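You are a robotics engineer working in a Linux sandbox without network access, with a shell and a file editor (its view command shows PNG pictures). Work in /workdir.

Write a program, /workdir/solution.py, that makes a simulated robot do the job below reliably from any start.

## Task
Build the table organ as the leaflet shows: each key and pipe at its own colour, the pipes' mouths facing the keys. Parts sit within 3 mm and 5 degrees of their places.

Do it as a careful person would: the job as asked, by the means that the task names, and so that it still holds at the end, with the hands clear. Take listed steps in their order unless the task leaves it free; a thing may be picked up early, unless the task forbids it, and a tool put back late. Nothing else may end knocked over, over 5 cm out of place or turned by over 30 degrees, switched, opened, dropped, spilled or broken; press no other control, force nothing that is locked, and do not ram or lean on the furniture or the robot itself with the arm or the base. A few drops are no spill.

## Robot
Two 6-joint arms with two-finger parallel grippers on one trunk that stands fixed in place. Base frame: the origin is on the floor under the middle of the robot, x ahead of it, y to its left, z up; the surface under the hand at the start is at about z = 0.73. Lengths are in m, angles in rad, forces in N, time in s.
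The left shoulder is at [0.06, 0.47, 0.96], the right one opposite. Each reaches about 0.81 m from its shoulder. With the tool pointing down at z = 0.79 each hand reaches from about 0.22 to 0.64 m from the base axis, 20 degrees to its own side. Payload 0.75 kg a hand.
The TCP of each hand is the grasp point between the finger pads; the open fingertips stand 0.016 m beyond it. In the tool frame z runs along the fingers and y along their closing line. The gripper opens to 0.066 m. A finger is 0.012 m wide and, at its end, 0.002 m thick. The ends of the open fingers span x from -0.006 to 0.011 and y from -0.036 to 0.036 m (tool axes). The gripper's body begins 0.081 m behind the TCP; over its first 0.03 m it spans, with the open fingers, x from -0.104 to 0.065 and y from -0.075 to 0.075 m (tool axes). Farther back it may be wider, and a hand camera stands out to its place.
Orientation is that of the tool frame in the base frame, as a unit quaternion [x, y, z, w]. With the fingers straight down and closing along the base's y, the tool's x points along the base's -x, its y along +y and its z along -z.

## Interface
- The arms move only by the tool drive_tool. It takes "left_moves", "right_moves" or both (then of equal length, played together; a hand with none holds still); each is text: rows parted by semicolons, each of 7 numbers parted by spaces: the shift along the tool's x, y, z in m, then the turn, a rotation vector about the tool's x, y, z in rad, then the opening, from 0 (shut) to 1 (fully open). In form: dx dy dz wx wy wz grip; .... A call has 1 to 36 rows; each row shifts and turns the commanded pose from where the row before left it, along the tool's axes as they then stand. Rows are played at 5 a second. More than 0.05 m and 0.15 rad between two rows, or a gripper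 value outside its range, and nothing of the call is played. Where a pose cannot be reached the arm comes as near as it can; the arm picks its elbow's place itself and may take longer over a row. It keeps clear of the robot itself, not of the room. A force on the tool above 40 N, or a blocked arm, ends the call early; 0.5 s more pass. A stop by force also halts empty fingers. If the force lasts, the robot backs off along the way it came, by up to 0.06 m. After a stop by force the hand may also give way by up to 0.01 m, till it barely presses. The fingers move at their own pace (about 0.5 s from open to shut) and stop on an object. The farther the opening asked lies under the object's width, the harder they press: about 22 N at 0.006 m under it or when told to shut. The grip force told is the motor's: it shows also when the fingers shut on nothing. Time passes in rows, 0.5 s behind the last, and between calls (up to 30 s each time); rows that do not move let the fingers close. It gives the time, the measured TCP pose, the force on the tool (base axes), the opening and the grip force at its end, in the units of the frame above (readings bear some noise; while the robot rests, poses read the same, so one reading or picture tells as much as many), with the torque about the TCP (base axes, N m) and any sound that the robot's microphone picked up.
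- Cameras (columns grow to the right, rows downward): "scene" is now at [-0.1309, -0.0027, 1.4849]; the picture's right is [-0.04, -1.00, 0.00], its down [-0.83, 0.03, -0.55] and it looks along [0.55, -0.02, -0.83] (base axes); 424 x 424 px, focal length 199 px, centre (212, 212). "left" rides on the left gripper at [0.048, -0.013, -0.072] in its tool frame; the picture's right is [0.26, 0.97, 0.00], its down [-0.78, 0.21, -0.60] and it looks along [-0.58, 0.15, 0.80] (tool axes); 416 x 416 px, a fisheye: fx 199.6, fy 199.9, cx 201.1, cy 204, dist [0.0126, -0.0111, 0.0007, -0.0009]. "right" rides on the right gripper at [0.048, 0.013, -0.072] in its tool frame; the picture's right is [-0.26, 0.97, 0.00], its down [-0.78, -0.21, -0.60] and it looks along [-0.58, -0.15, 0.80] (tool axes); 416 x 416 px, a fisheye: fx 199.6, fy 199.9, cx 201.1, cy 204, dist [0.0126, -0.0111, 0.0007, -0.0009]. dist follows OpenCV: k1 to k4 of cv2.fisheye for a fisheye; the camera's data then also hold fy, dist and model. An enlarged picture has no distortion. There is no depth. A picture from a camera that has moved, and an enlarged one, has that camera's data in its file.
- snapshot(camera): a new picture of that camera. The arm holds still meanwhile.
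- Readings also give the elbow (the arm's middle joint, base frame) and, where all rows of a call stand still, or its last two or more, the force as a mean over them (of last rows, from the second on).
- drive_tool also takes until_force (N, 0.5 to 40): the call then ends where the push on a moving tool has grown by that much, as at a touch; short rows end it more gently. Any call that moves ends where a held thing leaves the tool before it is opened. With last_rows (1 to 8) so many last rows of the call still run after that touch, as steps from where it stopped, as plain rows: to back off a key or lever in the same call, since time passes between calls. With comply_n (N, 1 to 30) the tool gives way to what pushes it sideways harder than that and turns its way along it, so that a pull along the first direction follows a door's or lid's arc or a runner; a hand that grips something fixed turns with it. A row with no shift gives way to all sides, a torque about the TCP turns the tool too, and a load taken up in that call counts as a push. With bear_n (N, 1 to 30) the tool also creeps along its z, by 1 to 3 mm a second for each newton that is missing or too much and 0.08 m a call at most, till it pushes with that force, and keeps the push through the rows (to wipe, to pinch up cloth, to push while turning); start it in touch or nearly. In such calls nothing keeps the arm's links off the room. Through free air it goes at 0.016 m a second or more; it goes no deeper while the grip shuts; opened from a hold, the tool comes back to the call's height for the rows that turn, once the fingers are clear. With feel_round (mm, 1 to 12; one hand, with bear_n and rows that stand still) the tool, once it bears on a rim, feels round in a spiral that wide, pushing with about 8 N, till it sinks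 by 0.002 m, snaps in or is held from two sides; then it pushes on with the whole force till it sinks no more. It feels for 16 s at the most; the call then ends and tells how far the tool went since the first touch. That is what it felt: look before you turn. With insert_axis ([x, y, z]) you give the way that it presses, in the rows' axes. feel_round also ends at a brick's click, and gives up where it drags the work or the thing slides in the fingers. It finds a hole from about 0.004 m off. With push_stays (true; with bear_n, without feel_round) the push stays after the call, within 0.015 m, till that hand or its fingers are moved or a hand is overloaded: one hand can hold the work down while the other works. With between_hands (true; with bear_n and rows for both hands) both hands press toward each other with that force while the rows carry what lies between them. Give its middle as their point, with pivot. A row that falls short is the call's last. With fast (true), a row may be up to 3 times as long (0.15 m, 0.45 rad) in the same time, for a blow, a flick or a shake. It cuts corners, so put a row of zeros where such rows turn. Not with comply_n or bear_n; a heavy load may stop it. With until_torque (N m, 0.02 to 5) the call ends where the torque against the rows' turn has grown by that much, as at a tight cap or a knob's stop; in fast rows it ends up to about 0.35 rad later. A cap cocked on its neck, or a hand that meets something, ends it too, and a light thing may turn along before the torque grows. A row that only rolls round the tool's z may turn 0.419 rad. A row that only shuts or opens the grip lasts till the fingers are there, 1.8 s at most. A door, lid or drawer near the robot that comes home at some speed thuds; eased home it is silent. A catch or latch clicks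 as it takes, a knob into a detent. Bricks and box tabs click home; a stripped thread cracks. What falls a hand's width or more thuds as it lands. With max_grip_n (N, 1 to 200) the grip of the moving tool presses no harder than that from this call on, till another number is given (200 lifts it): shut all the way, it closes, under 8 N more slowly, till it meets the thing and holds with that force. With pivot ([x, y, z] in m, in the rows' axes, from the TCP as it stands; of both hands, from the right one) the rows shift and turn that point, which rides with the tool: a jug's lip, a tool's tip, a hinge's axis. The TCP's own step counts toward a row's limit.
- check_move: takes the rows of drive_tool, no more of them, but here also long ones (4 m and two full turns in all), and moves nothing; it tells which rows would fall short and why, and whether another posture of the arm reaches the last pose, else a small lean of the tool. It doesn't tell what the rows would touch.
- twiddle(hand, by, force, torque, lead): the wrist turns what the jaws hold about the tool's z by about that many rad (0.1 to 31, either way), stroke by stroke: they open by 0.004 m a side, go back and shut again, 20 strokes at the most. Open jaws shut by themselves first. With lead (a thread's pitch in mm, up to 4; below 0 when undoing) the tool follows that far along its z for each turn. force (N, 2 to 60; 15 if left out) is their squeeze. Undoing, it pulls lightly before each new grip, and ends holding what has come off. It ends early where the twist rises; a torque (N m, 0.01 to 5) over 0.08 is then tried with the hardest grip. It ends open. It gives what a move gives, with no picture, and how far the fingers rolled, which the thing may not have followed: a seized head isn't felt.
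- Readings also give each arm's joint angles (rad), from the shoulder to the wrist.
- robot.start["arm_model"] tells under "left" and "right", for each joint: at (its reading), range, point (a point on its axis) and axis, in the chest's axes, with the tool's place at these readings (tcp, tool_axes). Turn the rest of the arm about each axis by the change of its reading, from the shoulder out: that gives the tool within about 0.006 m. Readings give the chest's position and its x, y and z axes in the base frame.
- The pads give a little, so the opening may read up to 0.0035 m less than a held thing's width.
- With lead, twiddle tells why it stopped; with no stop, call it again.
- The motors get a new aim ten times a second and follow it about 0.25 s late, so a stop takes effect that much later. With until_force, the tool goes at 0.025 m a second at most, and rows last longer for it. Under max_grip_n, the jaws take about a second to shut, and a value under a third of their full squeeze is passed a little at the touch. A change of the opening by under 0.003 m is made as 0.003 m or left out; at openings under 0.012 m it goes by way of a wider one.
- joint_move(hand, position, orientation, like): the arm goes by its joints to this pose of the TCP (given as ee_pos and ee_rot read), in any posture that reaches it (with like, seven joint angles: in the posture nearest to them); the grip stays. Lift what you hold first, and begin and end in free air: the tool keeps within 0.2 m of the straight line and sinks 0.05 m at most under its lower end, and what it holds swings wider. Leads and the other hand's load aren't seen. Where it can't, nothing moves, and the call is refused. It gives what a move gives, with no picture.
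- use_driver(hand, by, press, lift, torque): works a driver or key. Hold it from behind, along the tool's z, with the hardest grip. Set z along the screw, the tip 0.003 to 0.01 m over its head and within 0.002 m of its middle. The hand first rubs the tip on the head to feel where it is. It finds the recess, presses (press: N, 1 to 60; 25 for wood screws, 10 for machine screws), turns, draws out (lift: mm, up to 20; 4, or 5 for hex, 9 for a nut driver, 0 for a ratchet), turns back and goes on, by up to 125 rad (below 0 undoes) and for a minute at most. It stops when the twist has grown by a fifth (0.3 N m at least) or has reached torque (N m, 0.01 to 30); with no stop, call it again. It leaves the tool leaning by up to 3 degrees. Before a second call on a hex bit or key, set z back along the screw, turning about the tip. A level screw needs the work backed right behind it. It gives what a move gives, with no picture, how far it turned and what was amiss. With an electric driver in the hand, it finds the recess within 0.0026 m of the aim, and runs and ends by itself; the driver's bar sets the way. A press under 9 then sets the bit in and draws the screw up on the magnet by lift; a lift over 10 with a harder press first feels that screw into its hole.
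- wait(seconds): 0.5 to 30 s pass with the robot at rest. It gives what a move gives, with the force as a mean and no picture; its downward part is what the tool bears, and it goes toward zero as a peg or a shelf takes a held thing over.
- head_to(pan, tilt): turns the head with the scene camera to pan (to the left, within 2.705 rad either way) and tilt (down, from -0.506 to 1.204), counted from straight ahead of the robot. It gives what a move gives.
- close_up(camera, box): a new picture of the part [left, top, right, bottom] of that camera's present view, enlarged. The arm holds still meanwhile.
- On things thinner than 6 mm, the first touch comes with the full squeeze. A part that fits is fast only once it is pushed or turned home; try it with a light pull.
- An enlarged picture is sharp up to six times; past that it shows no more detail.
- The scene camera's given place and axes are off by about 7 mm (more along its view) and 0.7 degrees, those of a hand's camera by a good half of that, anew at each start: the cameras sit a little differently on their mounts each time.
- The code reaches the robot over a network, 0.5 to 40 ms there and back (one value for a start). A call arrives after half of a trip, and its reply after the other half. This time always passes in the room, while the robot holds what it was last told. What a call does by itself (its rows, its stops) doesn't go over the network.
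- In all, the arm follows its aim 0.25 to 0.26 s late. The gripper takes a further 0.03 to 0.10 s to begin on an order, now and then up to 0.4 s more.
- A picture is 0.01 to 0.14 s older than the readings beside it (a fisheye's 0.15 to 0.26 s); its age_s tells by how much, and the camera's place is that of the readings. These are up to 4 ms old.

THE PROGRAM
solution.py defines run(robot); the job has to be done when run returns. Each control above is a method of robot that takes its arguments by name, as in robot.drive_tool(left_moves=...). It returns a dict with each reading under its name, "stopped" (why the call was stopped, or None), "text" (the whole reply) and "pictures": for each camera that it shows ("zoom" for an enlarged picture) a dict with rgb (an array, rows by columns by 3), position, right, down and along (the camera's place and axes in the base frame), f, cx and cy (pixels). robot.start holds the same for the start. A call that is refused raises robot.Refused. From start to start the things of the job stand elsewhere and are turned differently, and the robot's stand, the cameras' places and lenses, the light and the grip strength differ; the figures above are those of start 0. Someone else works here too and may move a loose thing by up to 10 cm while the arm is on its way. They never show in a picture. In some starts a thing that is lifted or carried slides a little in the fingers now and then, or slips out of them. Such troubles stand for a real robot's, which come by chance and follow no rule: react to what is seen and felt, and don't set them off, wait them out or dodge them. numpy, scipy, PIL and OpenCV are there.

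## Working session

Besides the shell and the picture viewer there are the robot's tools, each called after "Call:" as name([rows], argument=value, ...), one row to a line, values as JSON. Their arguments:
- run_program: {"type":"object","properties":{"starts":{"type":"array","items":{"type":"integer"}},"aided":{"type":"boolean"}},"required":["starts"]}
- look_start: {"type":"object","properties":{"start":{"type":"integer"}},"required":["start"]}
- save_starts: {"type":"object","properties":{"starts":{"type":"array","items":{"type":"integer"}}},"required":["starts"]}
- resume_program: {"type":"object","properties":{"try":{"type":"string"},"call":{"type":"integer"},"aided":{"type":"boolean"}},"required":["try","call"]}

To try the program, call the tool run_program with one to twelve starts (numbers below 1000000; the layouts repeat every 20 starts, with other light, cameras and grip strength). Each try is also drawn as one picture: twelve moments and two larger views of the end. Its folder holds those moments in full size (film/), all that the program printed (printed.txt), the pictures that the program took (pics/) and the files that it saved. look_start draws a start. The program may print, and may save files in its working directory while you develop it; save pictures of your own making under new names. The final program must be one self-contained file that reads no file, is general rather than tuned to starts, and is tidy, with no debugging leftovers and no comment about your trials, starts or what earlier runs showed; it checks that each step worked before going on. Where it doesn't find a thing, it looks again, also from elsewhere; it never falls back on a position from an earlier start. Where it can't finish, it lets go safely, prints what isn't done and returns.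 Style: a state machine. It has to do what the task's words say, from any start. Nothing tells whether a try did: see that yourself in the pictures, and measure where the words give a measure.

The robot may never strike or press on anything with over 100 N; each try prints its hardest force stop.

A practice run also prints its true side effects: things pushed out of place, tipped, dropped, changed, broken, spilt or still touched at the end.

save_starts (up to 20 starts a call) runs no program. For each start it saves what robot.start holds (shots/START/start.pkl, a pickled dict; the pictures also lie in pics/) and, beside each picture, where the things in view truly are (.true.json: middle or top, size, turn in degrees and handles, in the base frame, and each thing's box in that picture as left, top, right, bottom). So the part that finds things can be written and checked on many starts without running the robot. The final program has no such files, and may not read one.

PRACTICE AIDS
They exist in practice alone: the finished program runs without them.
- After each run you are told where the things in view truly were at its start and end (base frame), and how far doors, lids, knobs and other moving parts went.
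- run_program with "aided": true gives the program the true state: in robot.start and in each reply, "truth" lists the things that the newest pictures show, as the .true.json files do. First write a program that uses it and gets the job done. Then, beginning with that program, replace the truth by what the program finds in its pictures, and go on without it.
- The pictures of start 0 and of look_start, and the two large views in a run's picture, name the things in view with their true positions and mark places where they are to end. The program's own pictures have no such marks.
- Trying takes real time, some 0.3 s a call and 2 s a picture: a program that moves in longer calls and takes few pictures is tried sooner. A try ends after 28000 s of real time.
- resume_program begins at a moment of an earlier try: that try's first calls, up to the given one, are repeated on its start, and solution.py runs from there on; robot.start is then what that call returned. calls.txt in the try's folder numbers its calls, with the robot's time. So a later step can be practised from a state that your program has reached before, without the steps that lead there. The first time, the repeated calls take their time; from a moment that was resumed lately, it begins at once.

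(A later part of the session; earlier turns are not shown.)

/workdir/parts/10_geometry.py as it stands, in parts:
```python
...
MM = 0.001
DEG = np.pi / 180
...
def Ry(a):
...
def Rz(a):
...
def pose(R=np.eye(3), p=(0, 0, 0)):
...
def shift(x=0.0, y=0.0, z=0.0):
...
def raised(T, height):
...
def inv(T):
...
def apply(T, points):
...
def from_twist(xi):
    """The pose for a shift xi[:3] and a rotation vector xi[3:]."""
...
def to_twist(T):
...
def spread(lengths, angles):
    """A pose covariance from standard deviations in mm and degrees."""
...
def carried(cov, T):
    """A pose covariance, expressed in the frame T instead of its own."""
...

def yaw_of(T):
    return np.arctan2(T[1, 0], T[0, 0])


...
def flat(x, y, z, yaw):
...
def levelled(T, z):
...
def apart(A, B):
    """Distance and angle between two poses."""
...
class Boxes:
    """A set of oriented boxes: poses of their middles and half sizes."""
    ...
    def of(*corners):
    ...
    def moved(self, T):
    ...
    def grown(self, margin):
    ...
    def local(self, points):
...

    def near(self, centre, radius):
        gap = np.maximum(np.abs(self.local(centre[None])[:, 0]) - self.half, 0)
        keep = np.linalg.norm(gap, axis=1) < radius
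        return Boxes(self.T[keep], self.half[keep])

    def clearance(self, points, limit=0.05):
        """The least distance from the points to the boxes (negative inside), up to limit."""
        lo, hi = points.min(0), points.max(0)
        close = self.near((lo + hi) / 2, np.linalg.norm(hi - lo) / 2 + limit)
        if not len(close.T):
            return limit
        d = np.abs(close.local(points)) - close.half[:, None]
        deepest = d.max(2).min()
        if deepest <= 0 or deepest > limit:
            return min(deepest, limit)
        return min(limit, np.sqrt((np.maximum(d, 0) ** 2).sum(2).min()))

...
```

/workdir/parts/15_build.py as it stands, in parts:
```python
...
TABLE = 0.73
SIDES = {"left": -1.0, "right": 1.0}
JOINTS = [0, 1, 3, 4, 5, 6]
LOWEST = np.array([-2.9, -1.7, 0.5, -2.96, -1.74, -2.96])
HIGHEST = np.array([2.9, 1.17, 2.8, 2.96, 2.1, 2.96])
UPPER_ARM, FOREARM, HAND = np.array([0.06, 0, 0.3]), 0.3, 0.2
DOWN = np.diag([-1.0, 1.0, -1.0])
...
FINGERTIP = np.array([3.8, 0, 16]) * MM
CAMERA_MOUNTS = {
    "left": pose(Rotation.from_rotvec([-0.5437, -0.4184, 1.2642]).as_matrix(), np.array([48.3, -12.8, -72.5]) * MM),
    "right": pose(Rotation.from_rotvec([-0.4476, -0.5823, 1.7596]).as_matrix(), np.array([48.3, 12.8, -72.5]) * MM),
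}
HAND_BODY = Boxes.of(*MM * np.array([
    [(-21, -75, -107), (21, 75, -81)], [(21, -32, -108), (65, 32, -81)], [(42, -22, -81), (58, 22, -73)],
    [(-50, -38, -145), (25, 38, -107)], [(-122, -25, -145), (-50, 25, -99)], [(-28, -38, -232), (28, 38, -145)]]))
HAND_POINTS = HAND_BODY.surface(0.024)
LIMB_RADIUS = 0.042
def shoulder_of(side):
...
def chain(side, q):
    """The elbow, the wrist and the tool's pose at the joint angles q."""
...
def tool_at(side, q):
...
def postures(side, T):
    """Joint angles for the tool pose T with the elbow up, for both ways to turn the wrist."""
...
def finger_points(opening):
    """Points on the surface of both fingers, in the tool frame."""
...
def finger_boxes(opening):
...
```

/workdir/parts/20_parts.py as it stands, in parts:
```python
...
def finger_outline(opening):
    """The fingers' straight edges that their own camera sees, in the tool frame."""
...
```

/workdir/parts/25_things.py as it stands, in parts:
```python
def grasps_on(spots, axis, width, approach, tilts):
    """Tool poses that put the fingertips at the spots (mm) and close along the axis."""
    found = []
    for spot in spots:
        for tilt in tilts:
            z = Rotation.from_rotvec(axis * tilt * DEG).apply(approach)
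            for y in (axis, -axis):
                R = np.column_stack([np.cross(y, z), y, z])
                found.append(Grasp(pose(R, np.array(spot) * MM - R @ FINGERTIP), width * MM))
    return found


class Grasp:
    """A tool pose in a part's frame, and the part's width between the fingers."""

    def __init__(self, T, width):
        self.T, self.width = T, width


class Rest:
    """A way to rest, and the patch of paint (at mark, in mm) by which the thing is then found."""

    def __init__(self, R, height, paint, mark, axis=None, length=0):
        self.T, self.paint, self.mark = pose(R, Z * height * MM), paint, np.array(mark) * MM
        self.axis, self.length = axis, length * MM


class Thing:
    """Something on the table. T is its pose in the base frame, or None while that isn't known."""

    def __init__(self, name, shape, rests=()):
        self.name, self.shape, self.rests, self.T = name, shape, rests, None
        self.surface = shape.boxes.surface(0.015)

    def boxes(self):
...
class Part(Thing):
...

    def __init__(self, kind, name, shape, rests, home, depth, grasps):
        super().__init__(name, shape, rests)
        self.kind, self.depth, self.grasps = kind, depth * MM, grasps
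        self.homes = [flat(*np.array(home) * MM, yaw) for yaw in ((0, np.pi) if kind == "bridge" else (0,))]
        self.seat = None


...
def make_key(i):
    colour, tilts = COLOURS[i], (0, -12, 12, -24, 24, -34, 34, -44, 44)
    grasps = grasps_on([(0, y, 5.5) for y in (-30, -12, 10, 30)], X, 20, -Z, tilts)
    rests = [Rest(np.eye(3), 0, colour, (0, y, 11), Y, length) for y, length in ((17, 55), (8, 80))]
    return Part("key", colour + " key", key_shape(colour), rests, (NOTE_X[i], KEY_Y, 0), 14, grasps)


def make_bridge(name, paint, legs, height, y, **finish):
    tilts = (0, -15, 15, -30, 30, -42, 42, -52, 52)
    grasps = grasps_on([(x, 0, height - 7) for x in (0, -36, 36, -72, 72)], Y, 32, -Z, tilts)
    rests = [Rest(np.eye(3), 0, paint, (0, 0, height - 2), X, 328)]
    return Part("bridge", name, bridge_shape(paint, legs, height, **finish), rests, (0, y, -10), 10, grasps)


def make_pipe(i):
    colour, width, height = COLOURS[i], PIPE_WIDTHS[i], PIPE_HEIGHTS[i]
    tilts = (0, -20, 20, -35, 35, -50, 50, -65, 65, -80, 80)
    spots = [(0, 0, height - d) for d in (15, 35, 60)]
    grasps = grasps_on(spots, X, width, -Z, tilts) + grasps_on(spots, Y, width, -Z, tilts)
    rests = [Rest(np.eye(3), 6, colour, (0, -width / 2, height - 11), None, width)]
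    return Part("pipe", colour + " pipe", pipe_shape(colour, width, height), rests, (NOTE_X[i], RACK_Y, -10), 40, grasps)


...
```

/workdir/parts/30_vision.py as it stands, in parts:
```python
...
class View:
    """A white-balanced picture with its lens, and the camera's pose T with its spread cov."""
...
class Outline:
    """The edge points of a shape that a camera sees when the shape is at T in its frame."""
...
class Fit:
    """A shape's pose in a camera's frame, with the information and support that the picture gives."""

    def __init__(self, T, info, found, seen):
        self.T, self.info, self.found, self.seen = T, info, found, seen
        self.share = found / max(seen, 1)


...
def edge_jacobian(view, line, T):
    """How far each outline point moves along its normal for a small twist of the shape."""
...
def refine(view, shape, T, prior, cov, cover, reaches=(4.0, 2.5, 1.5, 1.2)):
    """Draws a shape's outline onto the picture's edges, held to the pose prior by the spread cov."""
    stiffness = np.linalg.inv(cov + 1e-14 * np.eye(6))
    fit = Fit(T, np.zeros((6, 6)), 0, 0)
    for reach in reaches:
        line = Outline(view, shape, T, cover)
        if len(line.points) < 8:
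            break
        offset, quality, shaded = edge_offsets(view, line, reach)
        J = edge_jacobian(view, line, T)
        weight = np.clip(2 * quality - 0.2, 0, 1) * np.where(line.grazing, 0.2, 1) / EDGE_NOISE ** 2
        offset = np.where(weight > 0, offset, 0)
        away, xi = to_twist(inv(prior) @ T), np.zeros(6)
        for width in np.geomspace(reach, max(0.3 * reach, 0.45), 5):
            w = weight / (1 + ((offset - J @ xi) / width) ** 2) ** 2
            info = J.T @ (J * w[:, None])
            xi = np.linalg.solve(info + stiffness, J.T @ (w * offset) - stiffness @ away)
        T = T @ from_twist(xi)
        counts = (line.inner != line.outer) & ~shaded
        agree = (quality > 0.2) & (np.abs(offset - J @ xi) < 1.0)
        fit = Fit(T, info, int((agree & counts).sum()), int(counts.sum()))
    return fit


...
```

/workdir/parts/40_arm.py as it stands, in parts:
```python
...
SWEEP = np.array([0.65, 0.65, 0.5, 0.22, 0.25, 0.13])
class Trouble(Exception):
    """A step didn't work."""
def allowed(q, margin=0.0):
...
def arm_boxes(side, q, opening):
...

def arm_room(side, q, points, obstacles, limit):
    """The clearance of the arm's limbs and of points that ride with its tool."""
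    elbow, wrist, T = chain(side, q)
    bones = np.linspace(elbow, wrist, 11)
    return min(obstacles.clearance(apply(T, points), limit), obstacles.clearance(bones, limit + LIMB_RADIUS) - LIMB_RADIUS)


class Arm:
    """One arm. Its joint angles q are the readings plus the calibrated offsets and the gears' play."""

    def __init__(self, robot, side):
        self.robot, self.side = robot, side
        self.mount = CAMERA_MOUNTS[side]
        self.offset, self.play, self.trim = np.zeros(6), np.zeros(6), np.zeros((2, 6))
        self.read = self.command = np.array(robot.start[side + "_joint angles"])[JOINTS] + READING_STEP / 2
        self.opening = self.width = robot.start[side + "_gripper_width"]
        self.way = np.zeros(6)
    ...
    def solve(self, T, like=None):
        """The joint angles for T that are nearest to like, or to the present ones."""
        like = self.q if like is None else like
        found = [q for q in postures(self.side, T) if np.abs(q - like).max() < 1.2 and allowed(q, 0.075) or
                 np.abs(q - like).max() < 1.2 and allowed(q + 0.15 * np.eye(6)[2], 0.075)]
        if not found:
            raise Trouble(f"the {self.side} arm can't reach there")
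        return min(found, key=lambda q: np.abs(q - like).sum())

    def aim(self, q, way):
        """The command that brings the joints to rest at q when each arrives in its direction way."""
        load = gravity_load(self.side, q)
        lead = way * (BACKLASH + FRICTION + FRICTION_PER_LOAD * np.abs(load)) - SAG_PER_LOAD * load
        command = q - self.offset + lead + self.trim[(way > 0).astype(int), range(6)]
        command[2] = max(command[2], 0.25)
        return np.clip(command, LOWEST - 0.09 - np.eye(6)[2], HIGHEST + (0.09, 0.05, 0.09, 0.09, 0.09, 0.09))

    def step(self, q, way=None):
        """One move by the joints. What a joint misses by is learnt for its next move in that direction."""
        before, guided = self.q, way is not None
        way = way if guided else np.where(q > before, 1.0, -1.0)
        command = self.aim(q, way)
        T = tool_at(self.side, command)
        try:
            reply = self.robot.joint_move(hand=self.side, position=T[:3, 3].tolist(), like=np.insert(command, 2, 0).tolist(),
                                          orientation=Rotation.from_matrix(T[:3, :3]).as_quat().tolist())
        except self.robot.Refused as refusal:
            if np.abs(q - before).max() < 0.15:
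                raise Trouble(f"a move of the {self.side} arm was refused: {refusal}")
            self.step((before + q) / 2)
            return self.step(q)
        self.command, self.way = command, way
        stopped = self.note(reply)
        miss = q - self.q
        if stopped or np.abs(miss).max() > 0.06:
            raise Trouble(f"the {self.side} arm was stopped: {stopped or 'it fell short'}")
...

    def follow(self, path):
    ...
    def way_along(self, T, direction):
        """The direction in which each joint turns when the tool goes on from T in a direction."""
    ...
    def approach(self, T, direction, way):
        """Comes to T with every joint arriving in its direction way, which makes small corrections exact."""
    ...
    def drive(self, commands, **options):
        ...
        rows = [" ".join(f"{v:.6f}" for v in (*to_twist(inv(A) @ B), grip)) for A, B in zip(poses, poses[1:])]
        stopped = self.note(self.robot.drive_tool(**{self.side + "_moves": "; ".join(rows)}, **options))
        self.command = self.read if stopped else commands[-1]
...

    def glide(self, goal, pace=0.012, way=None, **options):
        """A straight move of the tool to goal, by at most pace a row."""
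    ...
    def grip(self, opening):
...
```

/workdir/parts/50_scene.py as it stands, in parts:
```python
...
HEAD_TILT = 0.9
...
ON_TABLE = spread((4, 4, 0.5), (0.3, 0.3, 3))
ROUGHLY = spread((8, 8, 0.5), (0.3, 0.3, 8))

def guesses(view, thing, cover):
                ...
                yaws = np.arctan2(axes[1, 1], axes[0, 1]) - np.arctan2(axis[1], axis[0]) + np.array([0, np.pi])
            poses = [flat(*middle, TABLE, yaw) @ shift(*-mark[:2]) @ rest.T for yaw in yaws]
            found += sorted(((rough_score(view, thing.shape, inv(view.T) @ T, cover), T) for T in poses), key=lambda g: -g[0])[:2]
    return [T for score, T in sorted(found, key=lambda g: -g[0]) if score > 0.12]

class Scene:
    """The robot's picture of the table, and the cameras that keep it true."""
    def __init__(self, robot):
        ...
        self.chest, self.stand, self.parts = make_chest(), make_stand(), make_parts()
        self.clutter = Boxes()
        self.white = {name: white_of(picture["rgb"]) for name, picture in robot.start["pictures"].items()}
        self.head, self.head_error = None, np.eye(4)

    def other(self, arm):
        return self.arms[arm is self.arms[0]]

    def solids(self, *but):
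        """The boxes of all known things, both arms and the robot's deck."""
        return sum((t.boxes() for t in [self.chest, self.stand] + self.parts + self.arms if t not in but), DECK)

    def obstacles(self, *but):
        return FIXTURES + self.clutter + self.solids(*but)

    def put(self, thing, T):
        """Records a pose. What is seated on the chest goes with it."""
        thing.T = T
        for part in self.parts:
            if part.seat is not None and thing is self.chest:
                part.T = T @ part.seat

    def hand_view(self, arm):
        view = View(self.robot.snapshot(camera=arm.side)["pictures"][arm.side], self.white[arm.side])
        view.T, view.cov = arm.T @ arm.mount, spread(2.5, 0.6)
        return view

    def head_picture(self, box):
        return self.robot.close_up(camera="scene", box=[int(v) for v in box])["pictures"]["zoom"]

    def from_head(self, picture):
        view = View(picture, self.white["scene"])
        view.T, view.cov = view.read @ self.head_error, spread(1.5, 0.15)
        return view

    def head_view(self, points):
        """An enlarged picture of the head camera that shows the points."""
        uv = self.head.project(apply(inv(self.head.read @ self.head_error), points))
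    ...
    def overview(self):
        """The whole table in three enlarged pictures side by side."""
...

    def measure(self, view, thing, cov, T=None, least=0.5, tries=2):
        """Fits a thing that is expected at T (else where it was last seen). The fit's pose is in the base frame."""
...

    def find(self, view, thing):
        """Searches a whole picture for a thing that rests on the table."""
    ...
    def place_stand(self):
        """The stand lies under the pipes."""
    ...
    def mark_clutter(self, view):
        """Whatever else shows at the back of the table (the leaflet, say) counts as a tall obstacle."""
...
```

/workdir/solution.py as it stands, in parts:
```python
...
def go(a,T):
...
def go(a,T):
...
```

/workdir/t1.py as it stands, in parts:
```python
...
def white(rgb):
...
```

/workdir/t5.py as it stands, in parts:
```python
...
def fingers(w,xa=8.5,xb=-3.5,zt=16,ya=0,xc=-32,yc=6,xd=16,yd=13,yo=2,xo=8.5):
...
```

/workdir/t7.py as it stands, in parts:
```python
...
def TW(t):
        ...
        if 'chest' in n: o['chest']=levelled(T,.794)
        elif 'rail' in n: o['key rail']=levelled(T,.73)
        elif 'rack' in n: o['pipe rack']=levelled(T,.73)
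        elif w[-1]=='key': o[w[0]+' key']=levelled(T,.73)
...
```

View /workdir/tmp/a.png

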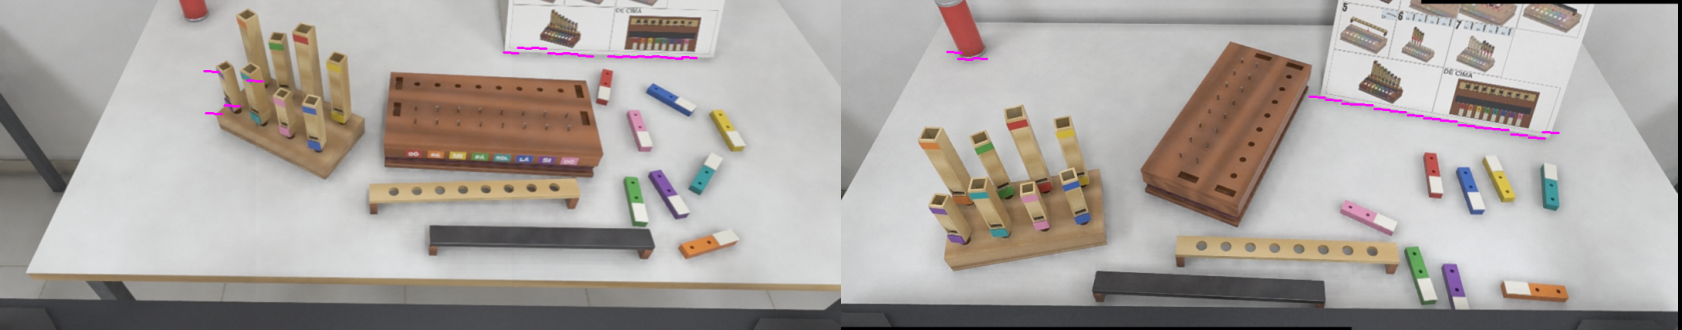

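```bash
cd /workdir && python - <<'E'
s=open('parts/50_scene.py').read()
s=s.replace('''            poses = [flat(*middle, TABLE, yaw) @ shift(*-mark[:2]) @ rest.T for yaw in yaws]
''','''            half_hidden = points[:, 0].min() < 0.235
            poses = [flat(*middle - (back, 0), TABLE, yaw) @ shift(*-mark[:2]) @ rest.T
                     for yaw in yaws for back in ((0, 0.004, 0.008, 0.012) if half_hidden else (0,))]
''')
a=s.index('    def measure('); b=s.index('    def find(')
s=s[:a]+'''    def measure(self, view, thing, cov, T=None, least=0.5, in_hand=False):
        """Fits a thing that is expected at T (else where it was last seen). The fit's pose is in the base frame."""
        seen_at = inv(view.T) @ (thing.T if T is None else T)
        cover = self.solids(thing).moved(inv(view.T))
        cover = cover.only(cover.distances(np.zeros(3)) > 0.014)
        fit = locate(view, thing.shape, seen_at, cov if in_hand else cov + carried(view.cov, seen_at), cover)
        fit.T = view.T @ fit.T
        return fit if fit.share >= least and fit.found >= 20 else None

'''+s[b:]
open('parts/50_scene.py','w').write(s)
s=open('parts/10_geometry.py').read()
a=s.index('    def near('); b=s.index('    def clearance(')
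s=s[:a]+'''    def only(self, keep):
        return Boxes(self.T[keep], self.half[keep])

    def distances(self, point):
        return np.linalg.norm(np.maximum(np.abs(self.local(point[None])[:, 0]) - self.half, 0), axis=1)

'''+s[b:]
s=s.replace("close = self.near((lo + hi) / 2, np.linalg.norm(hi - lo) / 2 + limit)","""reach = np.einsum("nij,nj->ni", np.abs(self.T[:, :3, :3]), self.half) + limit
        close = self.only(((self.T[:, :3, 3] + reach > lo) & (self.T[:, :3, 3] - reach < hi)).all(1))""")
s=s.replace('''def yaw_of(T):''','''def widened(info, cov):
    """What is left of some information about a pose when noise with the spread cov is added."""
    return np.linalg.solve(np.eye(6) + info @ cov, info)


def yaw_of(T):''')
open('parts/10_geometry.py','w').write(s)
s=open('parts/30_vision.py').read()
s=s.replace('''    def __init__(self, T, info, found, seen):
        self.T, self.info, self.found, self.seen = T, info, found, seen
''','''    def __init__(self, T, info, stiffness, found, seen):
        self.T, self.info, self.cov, self.found = T, info, np.linalg.inv(info + stiffness), found
''').replace("Fit(T, np.zeros((6, 6)), 0, 0)","Fit(T, np.zeros((6, 6)), stiffness, 0, 0)").replace("Fit(T, info, int(","Fit(T, info, stiffness, int(")
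open('parts/30_vision.py','w').write(s)

s=open('parts/25_things.py').read()
a=s.index('def grasps_on'); b=s.index('class Rest')
s=s[:a]+'''class Grasp:
    """A tool pose in a part's frame, the part's width between the fingers, and how awkward the hold is."""

    def __init__(self, T, width, cost=0.0):
        self.T, self.width, self.cost = T, width, cost


def grasps_on(spots, axis, width, approach, tilts, leans=(0,)):
    """Grasps with the fingertips at the spots (mm, with a cost) that close along an axis, or lean off it."""
    found = []
    for spot, cost in spots:
        for tilt in tilts:
            for lean in leans:
                turn = Rotation.from_rotvec(np.cross(axis, approach) * lean * DEG) * Rotation.from_rotvec(axis * tilt * DEG)
                for y, z in (turn.apply([axis, approach]), turn.apply([-axis, approach])):
                    R = np.column_stack([np.cross(y, z), y, z])
                    T = pose(R, np.array(spot) * MM - R @ FINGERTIP)
                    found.append(Grasp(T, width * MM, cost + (tilt / 70) ** 2 + abs(lean) / 8))
    return found


'''+s[b:]
s=s.replace('''grasps_on([(0, y, 5.5) for y in (-30, -12, 10, 30)], X, 20, -Z, tilts)''','''grasps_on([((0, y, 5.5), abs(y) / 200) for y in (-32, -14, 10, 32)], X, 20, -Z, tilts, (0, -12, 12))''')
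s=s.replace('''grasps_on([(x, 0, height - 7) for x in (0, -36, 36, -72, 72)], Y, 32, -Z, tilts)''','''grasps_on([((x, 0, height - 7), (x / 80) ** 2) for x in (0, -36, 36, -72, 72)], Y, 32, -Z, tilts, (0, -12, 12))''')
s=s.replace('''spots = [(0, 0, height - d) for d in (15, 35, 60)]''','''spots = [((0, 0, height - d), d / 200) for d in (15, 35, 60)]''')
s=s.replace('''    def __init__(self, kind, name, shape, rests, home, depth, grasps):
        super().__init__(name, shape, rests)
        self.kind, self.depth, self.grasps = kind, depth * MM, grasps
''','''    def __init__(self, kind, name, shape, rests, home, depth, feet, grasps):
        super().__init__(name, shape, rests)
        self.kind, self.depth, self.feet, self.grasps = kind, depth * MM, np.array(feet) * MM, grasps
''')
s=s.replace("(NOTE_X[i], KEY_Y, 0), 14, grasps)","(NOTE_X[i], KEY_Y, 0), 14, [(0, 2, 0), (0, 32, 0)], grasps)")
s=s.replace("rests, (0, y, -10), 10, grasps)","rests, (0, y, -10), 10, [-SLOT_X * X, SLOT_X * X], grasps)")
s=s.replace("(NOTE_X[i], RACK_Y, -10), 40, grasps)","(NOTE_X[i], RACK_Y, -10), 40, [(0, 0, 0), (0, 0, 30)], grasps)")
open('parts/25_things.py','w').write(s)

s=open('parts/40_arm.py').read()
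a=s.index('def arm_room'); b=s.index('class Arm')
s=s[:a]+'''def arm_room(side, q, points, obstacles, limit):
    """The clearance of the forearm and of points that ride with the tool, also from each other."""
    elbow, wrist, T = chain(side, q)
    bones, along = np.linspace(elbow, wrist, 11), (wrist - elbow) / FOREARM
    outer = apply(T, points[points[:, 2] > -0.146]) - elbow
    aside = np.linalg.norm(outer - np.clip(outer @ along, 0, FOREARM - 0.04)[:, None] * along, axis=1)
    return min(obstacles.clearance(apply(T, points), limit), obstacles.clearance(bones, limit + LIMB_RADIUS) - LIMB_RADIUS,
               3 * (aside.min() - LIMB_RADIUS))


'''+s[b:]
s=s.replace('''        found = [q for q in postures(self.side, T) if np.abs(q - like).max() < 1.2 and allowed(q, 0.075) or
                 np.abs(q - like).max() < 1.2 and allowed(q + 0.15 * np.eye(6)[2], 0.075)]
''','''        found = [q for q in postures(self.side, T) if np.abs(q - like).max() < 1.3 and allowed(q, RESERVE)]
''')
s=s.replace('''        command[2] = max(command[2], 0.25)
        return np.clip(command, LOWEST - 0.09 - np.eye(6)[2], HIGHEST + (0.09, 0.05, 0.09, 0.09, 0.09, 0.09))
''','''        return np.clip(command, LOWEST - 1.3 * RESERVE, HIGHEST + 1.3 * RESERVE)
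''')
open('parts/40_arm.py','w').write(s)
s=open('parts/15_build.py').read()
s=s.replace('''LOWEST = np.array([-2.9, -1.7, 0.5, -2.96, -1.74, -2.96])
HIGHEST = np.array([2.9, 1.17, 2.8, 2.96, 2.1, 2.96])
''','''LOWEST = np.array([-1.2, -1.3, 0.52, -2.85, -1.65, -2.85])
HIGHEST = np.array([2.2, 1.14, 2.7, 2.85, 2.0, 2.85])
RESERVE = np.array([0.2, 0.055, 0.2, 0.15, 0.13, 0.15])
''')
open('parts/15_build.py','w').write(s)
E
cat > parts/60_planning.py <<'E'
# ---------------------------------------------------------------- planning

STAND_OFF = 0.05
HOVER = 0.022
PICK_GAPS = (0.016, 0.011, 0.007)
RELEASE_GAP = 0.006
SWAP_GAP = 0.014
SWAP_COST = 1.5
PARKING = (0.25, 0.62, 1.12)


def strain(q):
    """How awkward a posture is: a stretched elbow, a straight wrist, a joint near its limit."""
    tight = np.maximum(0, np.maximum(q - HIGHEST, LOWEST - q) + 0.2)
    return 5 * max(0, 0.95 - q[2]) ** 2 + 12 * max(0, 0.55 - abs(q[4])) ** 2 + 8 * (tight ** 2).sum()


def posture_for(side, poses):
    """The least strained joint angles for a row of nearby poses, with their strain; or None."""
    best = None
    rows = [postures(side, poses[0])]
    if not any(allowed(q) for q in rows[0]):
        return None
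    rows += [postures(side, T) for T in poses[1:]]
    for qs in zip(*rows):
        if all(allowed(q) and abs(q[4]) > 0.25 and np.abs(q - qs[0]).max() < 0.8 for q in qs):
            cost = max(strain(q) for q in qs)
            if best is None or cost < best[0]:
                best = cost, qs
    return best


def backed(T, distance=STAND_OFF):
    return T @ shift(z=-distance)


class Hold:
    """An arm's grasp of a part that is at the pose T. Postures: at the part, backed off from it, and raised with it."""

    def __init__(self, arm, grasp, T, qs, gap, cost):
        self.arm, self.grasp, self.T, self.qs, self.gap, self.cost = arm, grasp, T, qs, gap, cost


def holds(arms, grasps, T, obstacles, gaps, lift):
    """The ways in which the arms can hold a part at T, come and go, and raise it by lift."""
    found = []
    for grasp in grasps:
        tool = T @ grasp.T
        reach = [(arm, posture_for(arm.side, [tool, backed(tool), raised(tool, lift)])) for arm in arms]
        reach = [(arm, *best) for arm, best in reach if best]
        if not reach:
            continue
        rooms = (obstacles.clearance(apply(tool, finger_points(grasp.width + gap)), 0.004) for gap in gaps)
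        gap, finger_room = next(((gap, room) for gap, room in zip(gaps, rooms) if room > 0.4 * MM), (None, 0))
        for arm, cost, qs in reach if gap else ():
            room = min(arm_room(arm.side, q, HAND_POINTS, obstacles, 0.025) for q in qs)
            if room > 0.006:
                tightness = (1 - room / 0.025) ** 2 + 0.5 * (1 - finger_room / 0.004) ** 2 + 0.4 * gaps.index(gap)
                found.append(Hold(arm, grasp, T, qs, gap, cost + tightness + grasp.cost / 2))
    return sorted(found, key=lambda h: h.cost)


def lift_for(part):
    return 0.055 if part.kind == "pipe" else 0.045


class Planner:
    """Chooses grasps, hand-overs and paths."""

    def __init__(self, scene):
        self.scene = scene
        self.rng = np.random.default_rng(1)
        self.lenses = {side: View(scene.robot.start["pictures"][side], scene.white[side]) for side in SIDES}

    def still(self, *but):
        return self.scene.obstacles(*self.scene.arms, *but)

    def picks(self, part):
        return holds(self.scene.arms, part.grasps, part.T, self.still(part), PICK_GAPS, lift_for(part))

    def places(self, part, arms, grasps):
        found = [hold for home in part.homes for hold in
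                 holds(arms, grasps, self.scene.chest.T @ home, self.still(part), (RELEASE_GAP,), part.depth + HOVER)]
        for hold in found:
            hold.cost += 0.5 * np.log1p(self.blur(part, hold) / (0.5 * MM))
        return sorted(found, key=lambda h: h.cost)

    def blur(self, part, hold):
        """How badly the hand's camera can tell where the held part's feet are."""
        side, lens = hold.arm.side, self.lenses[hold.arm.side]
        tool = inv(CAMERA_MOUNTS[side])
        T = tool @ inv(hold.grasp.T)
        line = Outline(lens, part.shape, T, finger_boxes(hold.grasp.width).moved(tool), spacing=6.0)
        J = edge_jacobian(lens, line, T)[line.inner != line.outer]
        cov = np.linalg.inv(J.T @ J / EDGE_NOISE ** 2 + np.linalg.inv(carried(IN_HAND, inv(hold.grasp.T))))
        return max(np.sqrt(np.trace(carried(cov, shift(*foot))[:2, :2])) for foot in part.feet)

    def swap(self, part, giver, given, taker, taken):
        """Where two arms can hold a part at once with these grasps: the giver's and the taker's Hold, or None."""
        relative = inv(given.T) @ taken.T
        closed = HAND_BODY.grown(0.012) + finger_boxes(given.width + SWAP_GAP)
        points = np.vstack([finger_points(taken.width + SWAP_GAP), HAND_POINTS])
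        room = min(closed.clearance(apply(T, points), 0.02) for T in (relative, backed(relative, 0.03), shift(z=0.03) @ relative))
        if room < 0.009:
            return None
        middle = (given.T[:3, 3] + taken.T[:3, 3]) / 2
        inward = [np.array([0.3, 0.8 * SIDES[arm.side], -0.5]) for arm in (giver, taker)]
        facing = Rotation.align_vectors(inward, [given.T[:3, 2], taken.T[:3, 2]])[0]
        obstacles, found = self.still(part), []
        for _ in range(60):
            R = (Rotation.from_rotvec(self.rng.normal(0, (0.3, 0.7, 0.3))) * facing).as_matrix()
            T = pose(R, self.rng.uniform((0.32, -0.12, 0.93), (0.45, 0.12, 1.12)) - R @ middle)
            both = [posture_for(arm.side, [T @ g.T, backed(T @ g.T, 0.06)]) for arm, g in ((giver, given), (taker, taken))]
            if None not in both:
                found.append((both[0][0] + both[1][0] + 3 * (apply(T, middle)[2] - 0.93), T, both[0][1], both[1][1]))
        for cost, T, mine, theirs in sorted(found, key=lambda f: f[0])[:12]:
            limbs = arm_boxes(giver.side, mine[0], given.width).only(slice(-2, None))
            if (obstacles.clearance(apply(T, part.surface)) > 0.035
                    and all(arm_room(giver.side, q, HAND_POINTS, obstacles, 0.04) > 0.035 for q in mine)
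                    and all(arm_room(taker.side, q, HAND_POINTS, obstacles + limbs, 0.04) > 0.035 for q in theirs)):
                cost += 1 - room / 0.02 + taken.cost / 2
                return Hold(giver, given, T, mine, SWAP_GAP, cost), Hold(taker, taken, T, theirs, SWAP_GAP, 0)
        return None

    def swap_toward(self, part, starts, ends):
        """The cheapest pair of a start and an end on different arms with a hand-over between them."""
        pairs = sorted(((a.cost + b.cost, a, b) for a in starts for b in ends if a.arm is not b.arm), key=lambda p: p[0])
        best = None
        for cost, a, b in pairs[:1500]:
            if best and cost > best[0] - 0.5:
                break
            meeting = self.swap(part, a.arm, a.grasp, b.arm, b.grasp)
            if meeting and (best is None or cost + meeting[0].cost < best[0]):
                best = cost + meeting[0].cost, a, meeting
        return best

    def first_hold(self, part):
        """How to pick a part up so that it gets to its place most easily."""
        picks, places = self.picks(part), self.places(part, self.scene.arms, part.grasps)
        if not picks or not places:
            raise Trouble(f"no hand can reach {'the place of ' if picks else ''}the {part.name}")
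        direct = [(a.cost + b.cost, a) for a in picks for b in places if a.arm is b.arm and a.grasp is b.grasp]
        best = min(direct, key=lambda d: d[0], default=(np.inf, picks[0]))
        if best[0] > picks[0].cost + places[0].cost + SWAP_COST:
            swap = self.swap_toward(part, picks, places)
            if swap and swap[0] + SWAP_COST < best[0]:
                best = swap
        return best[1]

    def next_holds(self, arm):
        """For a held part: its Hold at its place, or else the two Holds of a hand-over."""
        part, taker = arm.part, self.scene.other(arm)
        now = Hold(arm, Grasp(arm.grasp, arm.width), part.T, None, 0, 0)
        direct = self.places(part, [arm], [now.grasp])
        if direct and direct[0].cost < 2.5:
            return direct[:1]
        swap = self.swap_toward(part, [now], self.places(part, [taker], part.grasps))
        if direct and (not swap or direct[0].cost < swap[0] + SWAP_COST + 0.5):
            return direct[:1]
        if not swap:
            ends = self.places(part, [arm], part.grasps)[:6]
            for grasp in sorted(part.grasps, key=lambda g: g.cost) if ends else ():
                meeting = self.swap(part, arm, now.grasp, taker, grasp)
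                if meeting and any(self.swap(part, taker, grasp, arm, end.grasp) for end in ends):
                    return meeting
            raise Trouble(f"the {part.name} can't be taken to its place as it is held")
        return swap[2]

    def route(self, arm, goal):
        """Joint angles by which an arm and its load get to goal without touching anything."""
        obstacles, points, start = self.scene.obstacles(arm, arm.part), arm.points(), arm.q
        ends = [(q, arm_room(arm.side, q, points, obstacles, 0.04)) for q in (start, goal)]

        def length(path):
            return (np.abs(np.diff(path, axis=0)) @ SWEEP).sum()

        def free(a, b):
            for t in self.rng.permutation(np.linspace(0, 1, int(length([a, b]) / 0.025) + 3)):
                q = a + t * (b - a)
                needed = min(0.03, *(min(room, 0.6 * room) + 0.12 * length([q, end]) - 1e-4 for end, room in ends))
                if arm_room(arm.side, q, points, obstacles, 0.035) < needed:
                    return False
            return True

        def exits(q):
            T = tool_at(arm.side, q)
            vias = [v for P in (raised(T, 0.05), backed(T, 0.07), raised(backed(T), 0.08), shift(-0.04, 0, 0.17) @ T)
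                    for v in postures(arm.side, P) if allowed(v, RESERVE) and np.abs(v - q).max() < 1.2]
            return [[]] + [[v] for v in vias if free(q, v)]

        if free(start, goal):
            return [goal]
        outs, ins = [[start] + e for e in exits(start)], [e + [goal] for e in exits(goal)]
        for a, b in sorted(((a, b) for a in outs for b in ins), key=lambda p: length(p[0] + p[1])):
            if free(a[-1], b[0]):
                return a[1:] + b
        for attempt in range(150):
            via = start + self.rng.uniform(0.1, 0.9, 6) * (goal - start) + self.rng.normal(0, 0.15 + attempt / 200, 6)
            via = np.clip(via - (0, 0.3, 0, 0, 0, 0), LOWEST, HIGHEST)
            a = next((a for a in outs[::-1] if free(a[-1], via)), None)
            b = a and next((b for b in ins[::-1] if free(via, b[0])), None)
            if b:
                return a[1:] + [via] + b
        raise Trouble(f"the {arm.side} arm finds no free way")

    def viewpoint(self, arm, target, tilt, roll, distance):
        """A free posture from which a hand's camera sees a point beside the fingers, or None."""
        heading = np.arctan2(*(target - shoulder_of(arm.side))[1::-1])
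        obstacles = self.scene.obstacles(arm)
        for more_tilt, farther in ((0, 0), (12, 0), (0, 0.05), (12, 0.05), (24, 0.05), (12, 0.11), (24, 0.11), (36, 0.11)):
            R = Rz(heading) @ Ry(-(tilt + more_tilt) * DEG) @ DOWN @ Rz(roll * DEG)
            eye = target - (distance + farther) * R @ (-0.3, 0, 0.95)
            best = posture_for(arm.side, [pose(R, eye - R @ arm.mount[:3, 3])])
            if best and arm_room(arm.side, best[1][0], arm.points(), obstacles, 0.05) > 0.045:
                return best[1][0]
        return None
E
cat > parts/70_skills.py <<'E'
# ---------------------------------------------------------------- skills

CALIBRATION_VIEWS = ((25, 0), (10, 75), (40, 150), (30, -80))
ALIGNED = {"key": 0.6 * MM, "bridge": 0.6 * MM, "pipe": 1.0 * MM}
SEATED = 1.8 * MM


class Worker:
    """What the robot can do, each step checked by its cameras and readings."""

    def __init__(self, robot):
        self.robot = robot
        self.scene = Scene(robot)
        self.planner = Planner(self.scene)

    def travel(self, arm, goal):
        arm.follow(self.planner.route(arm, goal))

    def park(self, arm):
        goal = posture_for(arm.side, [pose(DOWN, np.array(PARKING) * (1, -SIDES[arm.side], 1))])[1][0]
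        if np.abs(arm.q - goal).max() > 0.15:
            self.travel(arm, goal)

    def calibrate(self):
        """Finds the joints' offsets and the head camera's error from views of the chest."""
        scene, chest, sights = self.scene, self.scene.chest, []
        for arm in scene.arms:
            nearest = np.clip(apply(inv(chest.T), shoulder_of(arm.side)), (-0.1, -0.02, 0), (0.1, 0.02, 0))
            for tilt, roll in CALIBRATION_VIEWS:
                q = self.planner.viewpoint(arm, apply(chest.T, nearest), tilt, roll, 0.19)
                if q is None:
                    continue
                self.travel(arm, q)
                view = scene.hand_view(arm)
                view.cov = spread(9, 2.8)
                fit = scene.measure(view, chest, ON_TABLE, least=0.65)
                if fit:
                    sights.append((arm, arm.read + arm.play, inv(view.T) @ fit.T, fit.cov))
                    scene.fit_offsets(sights)
            self.park(arm)
        view = scene.head_view(apply(chest.T, chest.surface))
        view.cov = spread(8, 0.7)
        fit = scene.measure(view, chest, ON_TABLE, least=0.65)
        if not fit or any(sum(s[0] is arm for s in sights) < 2 for arm in scene.arms):
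            raise Trouble("the chest wasn't seen well enough")
        scene.fit_offsets(sights, (view.read, inv(view.T) @ fit.T, fit.cov))

    def close_on(self, hold, part, cov):
        """From the stand-off, steers the fingers round a part by sight and grips it."""
        arm, scene = hold.arm, self.scene
        way = None
        for distance in (0.016, 0.0, 0.0, 0.0):
            fit = scene.measure(scene.hand_view(arm), part, cov)
            if not fit:
                raise Trouble(f"the {part.name} isn't where it was")
            part.T = fit.T
            goal = part.T @ hold.grasp.T
            off = inv(arm.T) @ goal
            if way is not None and np.abs(apply(off, FINGERTIP) - FINGERTIP).max() < 1.6 * MM:
                break
            if np.abs(off[:2, 3]).max() > 0.03 or apart(arm.T, goal)[1] > 15 * DEG:
                raise Trouble(f"the {part.name} has moved")
            way = arm.way_along(goal, goal[:3, 2]) if way is None else way
            arm.approach(backed(goal, distance), goal[:3, 2], way)
        before = inv(part.T) @ arm.T
        arm.grip(0)
        if not -4 * MM < arm.width - hold.grasp.width < 3.5 * MM:
            arm.grip(hold.grasp.width + hold.gap)
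            raise Trouble(f"the fingers missed the {part.name}")
        centring = inv(before)[:3, :3] @ (hold.grasp.T[:3, 3] + hold.grasp.T[:3, :3] @ FINGERTIP - apply(before, FINGERTIP))
        arm.part, arm.grasp = part, before @ shift(y=centring[1])

    def check_hold(self, arm, view=None):
        """Measures how the part sits in the hand."""
        part = arm.part
        view = view or self.scene.hand_view(arm)
        for cov in (IN_HAND, SLIPPED):
            fit = arm.width > 0.006 and self.scene.measure(view, part, carried(cov, inv(arm.grasp)), in_hand=True)
            if fit:
                part.T, arm.grasp = fit.T, inv(fit.T) @ arm.T
                return fit
        raise Trouble(f"the {part.name} isn't in the hand as it should be")

    def pick(self, part):
        hold = self.planner.first_hold(part)
        arm = hold.arm
        self.park(self.scene.other(arm))
        self.travel(arm, hold.qs[1])
        arm.grip(hold.grasp.width + hold.gap)
        self.close_on(hold, part, carried(ON_TABLE, pose(part.T[:3, :3])))
        part.seat = None
        arm.glide(raised(arm.T, lift_for(part)), pace=0.007)
        self.check_hold(arm)
        return arm

    def let_go(self, arm, gap):
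        arm.part = None
        arm.grip(arm.width + gap)
        arm.glide(backed(arm.T), pace=0.01)

    def hand_over(self, giving, taking):
        giver, taker, part = giving.arm, taking.arm, giving.arm.part
        self.travel(giver, giving.qs[0])
        self.check_hold(giver)
        taker.grip(taking.grasp.width + taking.gap)
        self.travel(taker, taker.solve(backed(part.T @ taking.grasp.T), taking.qs[1]))
        self.close_on(taking, part, spread(3, 2))
        self.let_go(giver, giving.gap)
        self.check_hold(taker)
        self.park(giver)
        return taker

    def sight_over_chest(self, arm):
        """The held part's pose in the chest's frame, from the hand's camera and the head's."""
        scene, part, chest = self.scene, arm.part, self.scene.chest
        view = scene.hand_view(arm)
        held, base = self.check_hold(arm, view), scene.measure(view, chest, ON_TABLE)
        if not base:
            raise Trouble("the chest isn't where it was")
        scene.put(chest, base.T)
        D = inv(base.T) @ held.T
        cov = held.cov + carried(base.cov, D) + FIT_FLOOR
        view = scene.head_view(np.vstack([apply(chest.T, chest.surface), apply(part.T, part.surface)]))
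        base = scene.measure(view, chest, ON_TABLE)
        held = base and scene.measure(view, part, 4 * cov + spread(0.5, 0.3), base.T @ D, in_hand=True)
        if held:
            info = widened(held.info, carried(base.cov, D) + FIT_FLOOR)
            D = D @ from_twist(np.linalg.solve(np.linalg.inv(cov) + info, info @ to_twist(inv(base.T @ D) @ held.T)))
        part.T = chest.T @ D
        arm.grasp = inv(part.T) @ arm.T
        return D

    def place(self, hold):
        """Lines the held part up over its place, sets it in and lets go."""
        arm, part, chest = hold.arm, hold.arm.part, self.scene.chest
        home = inv(chest.T) @ hold.T
        self.travel(arm, hold.qs[2])
        way = arm.way_along(raised(hold.T @ arm.grasp, part.depth), -Z)
        for attempt in range(3):
            for step, height in enumerate((0.007, 0.003, 0.003, 0.003, 0.003, 0.003, 0.003)):
                D = self.sight_over_chest(arm)
                miss = apply(D, part.feet) - apply(home, part.feet)
                if step > 0 and np.linalg.norm(miss[:, :2], axis=1).max() < ALIGNED[part.kind] and miss[:, 2].max() < part.depth + 0.005:
                    break
                arm.approach(chest.T @ raised(home, part.depth + height) @ arm.grasp, -Z, way)
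            arm.glide(chest.T @ raised(home, -0.002) @ arm.grasp, pace=0.003, way=way)
            D = self.sight_over_chest(arm)
            miss = apply(D, part.feet) - apply(home, part.feet)
            if miss[:, 2].max() < 0.4 * min(part.depth, 0.012):
                part.seat = home
                self.let_go(arm, RELEASE_GAP)
                self.scene.put(chest, chest.T)
                return
            arm.glide(raised(arm.T, part.depth + 0.01 - miss[:, 2].min()), pace=0.005)
        raise Trouble(f"the {part.name} doesn't go in")
E
python - <<'E'
s=open('/workdir/parts/50_scene.py').read()
s=s.replace('''ROUGHLY =''','''IN_HAND = spread((2, 1, 2), (2.5, 3, 1.5))
SLIPPED = spread((7, 1.5, 7), (4, 12, 3))
FIT_FLOOR = spread(0.12, 0.05)
ROUGHLY =''')
s=s.replace('''        self.head, self.head_error = None, np.eye(4)
''','''        self.head, self.head_error = None, np.eye(4)
        for arm in self.arms:
            self.fit_mount(arm, View(robot.start["pictures"][arm.side], self.white[arm.side]))

    def fit_mount(self, arm, view):
        """Finds how a hand's camera sits from where it sees the fingers."""
        T = inv(CAMERA_MOUNTS[arm.side])
        fit = locate(view, finger_outline(arm.width), T, carried(spread((2.3, 2.3, 5), 0.25), T), Boxes(), tries=4)
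        if fit.share > 0.7:
            arm.mount = inv(fit.T)

    def fit_offsets(self, sights, head_sight=None):
        """Fits the joints' offsets, the head camera's error and the chest's pose to views of the chest."""
        start = levelled(self.chest.T, TABLE + CHEST_HEIGHT * MM)
        prior = np.r_[np.tile((0.014, 0.018, 0.018, 0.035, 0.035, 0.035), 2), 0.005, 0.005, 0.008, [0.007] * 3, 0.03, 0.03, 0.05]

        def misfit(camera, chest, seen, cov):
            return np.linalg.solve(np.linalg.cholesky(cov + FIT_FLOOR), to_twist(inv(camera @ seen) @ chest))

        def residuals(x):
            chest, out = start @ flat(x[18], x[19], 0, x[20]), [x / prior]
            for arm, q, seen, cov in sights:
                camera = tool_at(arm.side, q + x[:12].reshape(2, 6)[self.arms.index(arm)]) @ arm.mount
                out.append(misfit(camera, chest, seen, cov + carried(spread(1.1, 0.3), seen)))
            if head_sight:
                out.append(misfit(head_sight[0] @ from_twist(x[12:18]), chest, *head_sight[1:]))
            return np.concatenate(out)

        x = least_squares(residuals, np.zeros(21), x_scale=prior, loss="soft_l1", f_scale=2.5, max_nfev=8).x
        for arm, offset in zip(self.arms, x[:12].reshape(2, 6)):
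            arm.offset = offset
        if head_sight:
            self.head_error, self.chest.T = from_twist(x[12:18]), start @ flat(x[18], x[19], 0, x[20])
''')
s=s.replace("self.clutter = Boxes()\n        self.white","self.clutter = Boxes.of(((0.25, -0.7, TABLE), (0.9, 0.7, 0.96)))\n        self.white")
open('/workdir/parts/50_scene.py','w').write(s)
E
mkdir -p dev && cat > dev/debug.py <<'E'


# ======== development only
import pickle, time, traceback, os
np.set_printoptions(suppress=True,linewidth=220,precision=2)
DBG={'n':0,'moves':[],'truth':{},'fits':[],'calls':0,'t':0,'pic':0}
def _tw(t):
    n=t['name']; w=n.split(); T=flat(*t['centre'],t['yaw']*DEG)
    if 'chest' in n: return 'chest',T@shift(z=.025),t['tilt']
    if 'rail' in n: return 'key rail',T@shift(z=-.0185),t['tilt']
    if 'rack' in n: return 'pipe rack',T@shift(z=-.02),t['tilt']
    if w[-1]=='key': return w[0]+' key',T@shift(z=-.008),t['tilt']
    if w[-1]=='pipe' and w[0] in COLOURS: return w[0]+' pipe',T@shift(0,.0015,-PIPE_HEIGHTS[COLOURS.index(w[0])]/2e3),t['tilt']
    return n,T,t['tilt']
class Spy:
    def __init__(s,r): s.r=r; s.start=r.start; s.Refused=r.Refused
    def __getattr__(s,n):
        def f(**k):
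            DBG['calls']+=1
            try: r=getattr(s.r,n)(**k)
            except s.Refused as e: print('  REFUSED',DBG['calls'],n,str(e)[:200]); DBG['calls']-=1; raise
            DBG['t']=r.get('t',DBG['t']); DBG['reply']=r
            if r.get('pictures'): DBG['pic']=DBG['calls']
            if r.get('stopped'): print('  STOPPED',DBG['calls'],n,r['stopped'])
            if n in('joint_move','drive_tool') and any(w in r['text'].lower() for w in('thud','short','click','heard')): print('  TEXT',DBG['calls'],r['text'][:260].replace('\n',' '))
            if 'truth' in r: DBG['truth']={a:(b,c) for a,b,c in map(_tw,r['truth'])}
            return r
        return f
def _wrap(cls,name,after):
    old=getattr(cls,name)
    def new(*a,**k):
        r=old(*a,**k); after(r,*a,**k); return r
    setattr(cls,name,new)
_old_note=Arm.note
def _note(s,reply):
    b=s.read; r=_old_note(s,reply); DBG['moves'].append((s.side,s.command.copy(),b,s.read.copy(),s.part is not None,DBG['calls'],reply[s.side+'_contact_force'])); return r
Arm.note=_note
_old_locate=locate
def locate(view,shape,T,cov,cover,tries=2):
    f=_old_locate(view,shape,T,cov,cover,tries); DBG['last']=(T,cov,cover,f.T.copy(),f.share,f.found); return f
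def _measured(r,scene,view,thing,*a,**k):
    T,cov,cover,Tf,share,found=DBG['last']
    DBG['fits'].append(dict(pic=DBG['pic'],name=thing.name,T0=T,cov=cov,cover=(cover.T.astype('f4'),cover.half.astype('f4')),T=Tf,share=share,found=found,cam=view.T,ok=r is not None,truth=DBG['truth'].get(thing.name),white=scene.white))
    if r is None and DBG.get('loud'): print('   nofit',DBG['pic'],thing.name,'%.2f'%share,found)
_wrap(Scene,'measure',_measured)
def _sighted(D,w,arm):
    p=arm.part; home=min(p.homes,key=lambda H:apart(H,D)[1]); m=(apply(D,p.feet)-apply(home,p.feet))*1e3; F=DBG['fits'][-4:]; tr=''
    if p.name in DBG['truth'] and 'chest' in DBG['truth']: tr='true %s'%((inv(DBG['truth']['chest'][0])@DBG['truth'][p.name][0]@inv(home))[:3,3]*0+(apply(inv(DBG['truth']['chest'][0])@DBG['truth'][p.name][0],p.feet.mean(0))-apply(home,p.feet.mean(0)))*1e3).round(0)
    print('   %d'%DBG['pic'],m[0].round(1),m[1].round(1),'rot',(to_twist(inv(home)@D)[3:]/DEG).round(1),' '.join('%.2f'%f['share'] for f in F),tr)
_wrap(Worker,'sight_over_chest',_sighted)
def _desc(h): 
    g=h.grasp.T; return '%s tip%s z%s x%s q%s gap%.0f cost%.2f'%(h.arm.side,(apply(g,FINGERTIP)*1e3).round(0),g[:3,2].round(1),g[:3,0].round(1),h.qs[0].round(1),h.gap*1e3,h.cost)
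_wrap(Planner,'first_hold',lambda h,s,p:print('[%d %.0fs] %s:'%(DBG['calls'],DBG['t'],p.name),_desc(h)))
_wrap(Planner,'next_holds',lambda hs,s,a:print('  next [%d]'%DBG['calls'],' | '.join(_desc(h) for h in hs)))
_wrap(Worker,'close_on',lambda r,w,h,p,*a:print('  closed [%d] w%.1f'%(DBG['calls'],h.arm.width*1e3),'off',(to_twist(inv(h.grasp.T)@h.arm.grasp)/np.r_[[MM]*3,[DEG]*3]).round(1)))
_wrap(Worker,'calibrate',lambda r,w:print('calibrated [%d]'%DBG['calls'],[(a.offset*1e3).round(0) for a in w.scene.arms],[(to_twist(inv(CAMERA_MOUNTS[a.side])@a.mount)*1e3).round(1) for a in w.scene.arms],(to_twist(w.scene.head_error)*1e3).round(1),w.scene.chest.T[:2,3]*1e3,round(yaw_of(w.scene.chest.T)/DEG,1)))
_old_run=run
def run(robot):
    t=time.time()
    try: _old_run(Spy(robot))
    except Exception: traceback.print_exc(file=__import__('sys').stdout)
    pickle.dump({k:DBG[k] for k in('moves','fits')},open('log.pkl','wb')); print('real %.0fs cpu %.0fs'%(time.time()-t,time.process_time()))
E
cat > dev/job1.py <<'E'


def run(robot):
    w=Worker(robot); sc=w.scene
    for a in sc.arms: w.park(a)
    robot.head_to(pan=0,tilt=HEAD_TILT); sc.head=View(robot.snapshot(camera='scene')['pictures']['scene'],sc.white['scene'])
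    def survey(cov):
        v=sc.overview(); v.cov=cov
        for t in [sc.chest]+sc.parts[:10]+sc.parts[:9:-1]:
            f=sc.find(v,t)
            if f: t.T=f.T
            else: print('missing',t.name)
        sc.place_stand(); sc.mark_clutter(v)
    survey(spread(8,.7)); w.calibrate(); survey(spread(1.5,.15)); DBG['loud']=1
    for p in [sc.parts[i] for i in TODO]:
        arm=w.pick(p)
        while True:
            hs=w.planner.next_holds(arm)
            if len(hs)==1: w.place(hs[0]); break
            arm=w.hand_over(*hs)
    for a in sc.arms: w.park(a)
TODO=[4,5,6]
E
cat > build.sh <<'E'
#!/bin/bash
# build.sh [extra files]
cd /workdir; python - "$@" <<'P'
import glob,sys
s='\n\n'.join(open(f).read().rstrip('\n')+'\n' for f in sorted(glob.glob('parts/*.py')))
for f in sys.argv[1:]: s+=open(f).read()
open('solution.py','w').write(s); compile(s,'solution.py','exec')
P
E
chmod +x build.sh; ./build.sh dev/job1.py dev/debug.py; python t7.py; python -m pyflakes solution.py 2>/dev/null | head
```

```text
0 1.2s ['ch1.00']
1 2.6s ['ch1.00']
3 2.0s ['ch0.97']
8 2.2s ['ch1.00']
9 3.4s ['ch0.96']
10 3.1s ['ch1.00', 'red key 0.62 3mm 0deg', 'blue key 0.55 6mm 0deg', 'NO purple pipe', 'NO teal pipe', 'NO orange pipe']
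14 1.9s ['ch1.00']
18 2.2s ['ch1.00']
```

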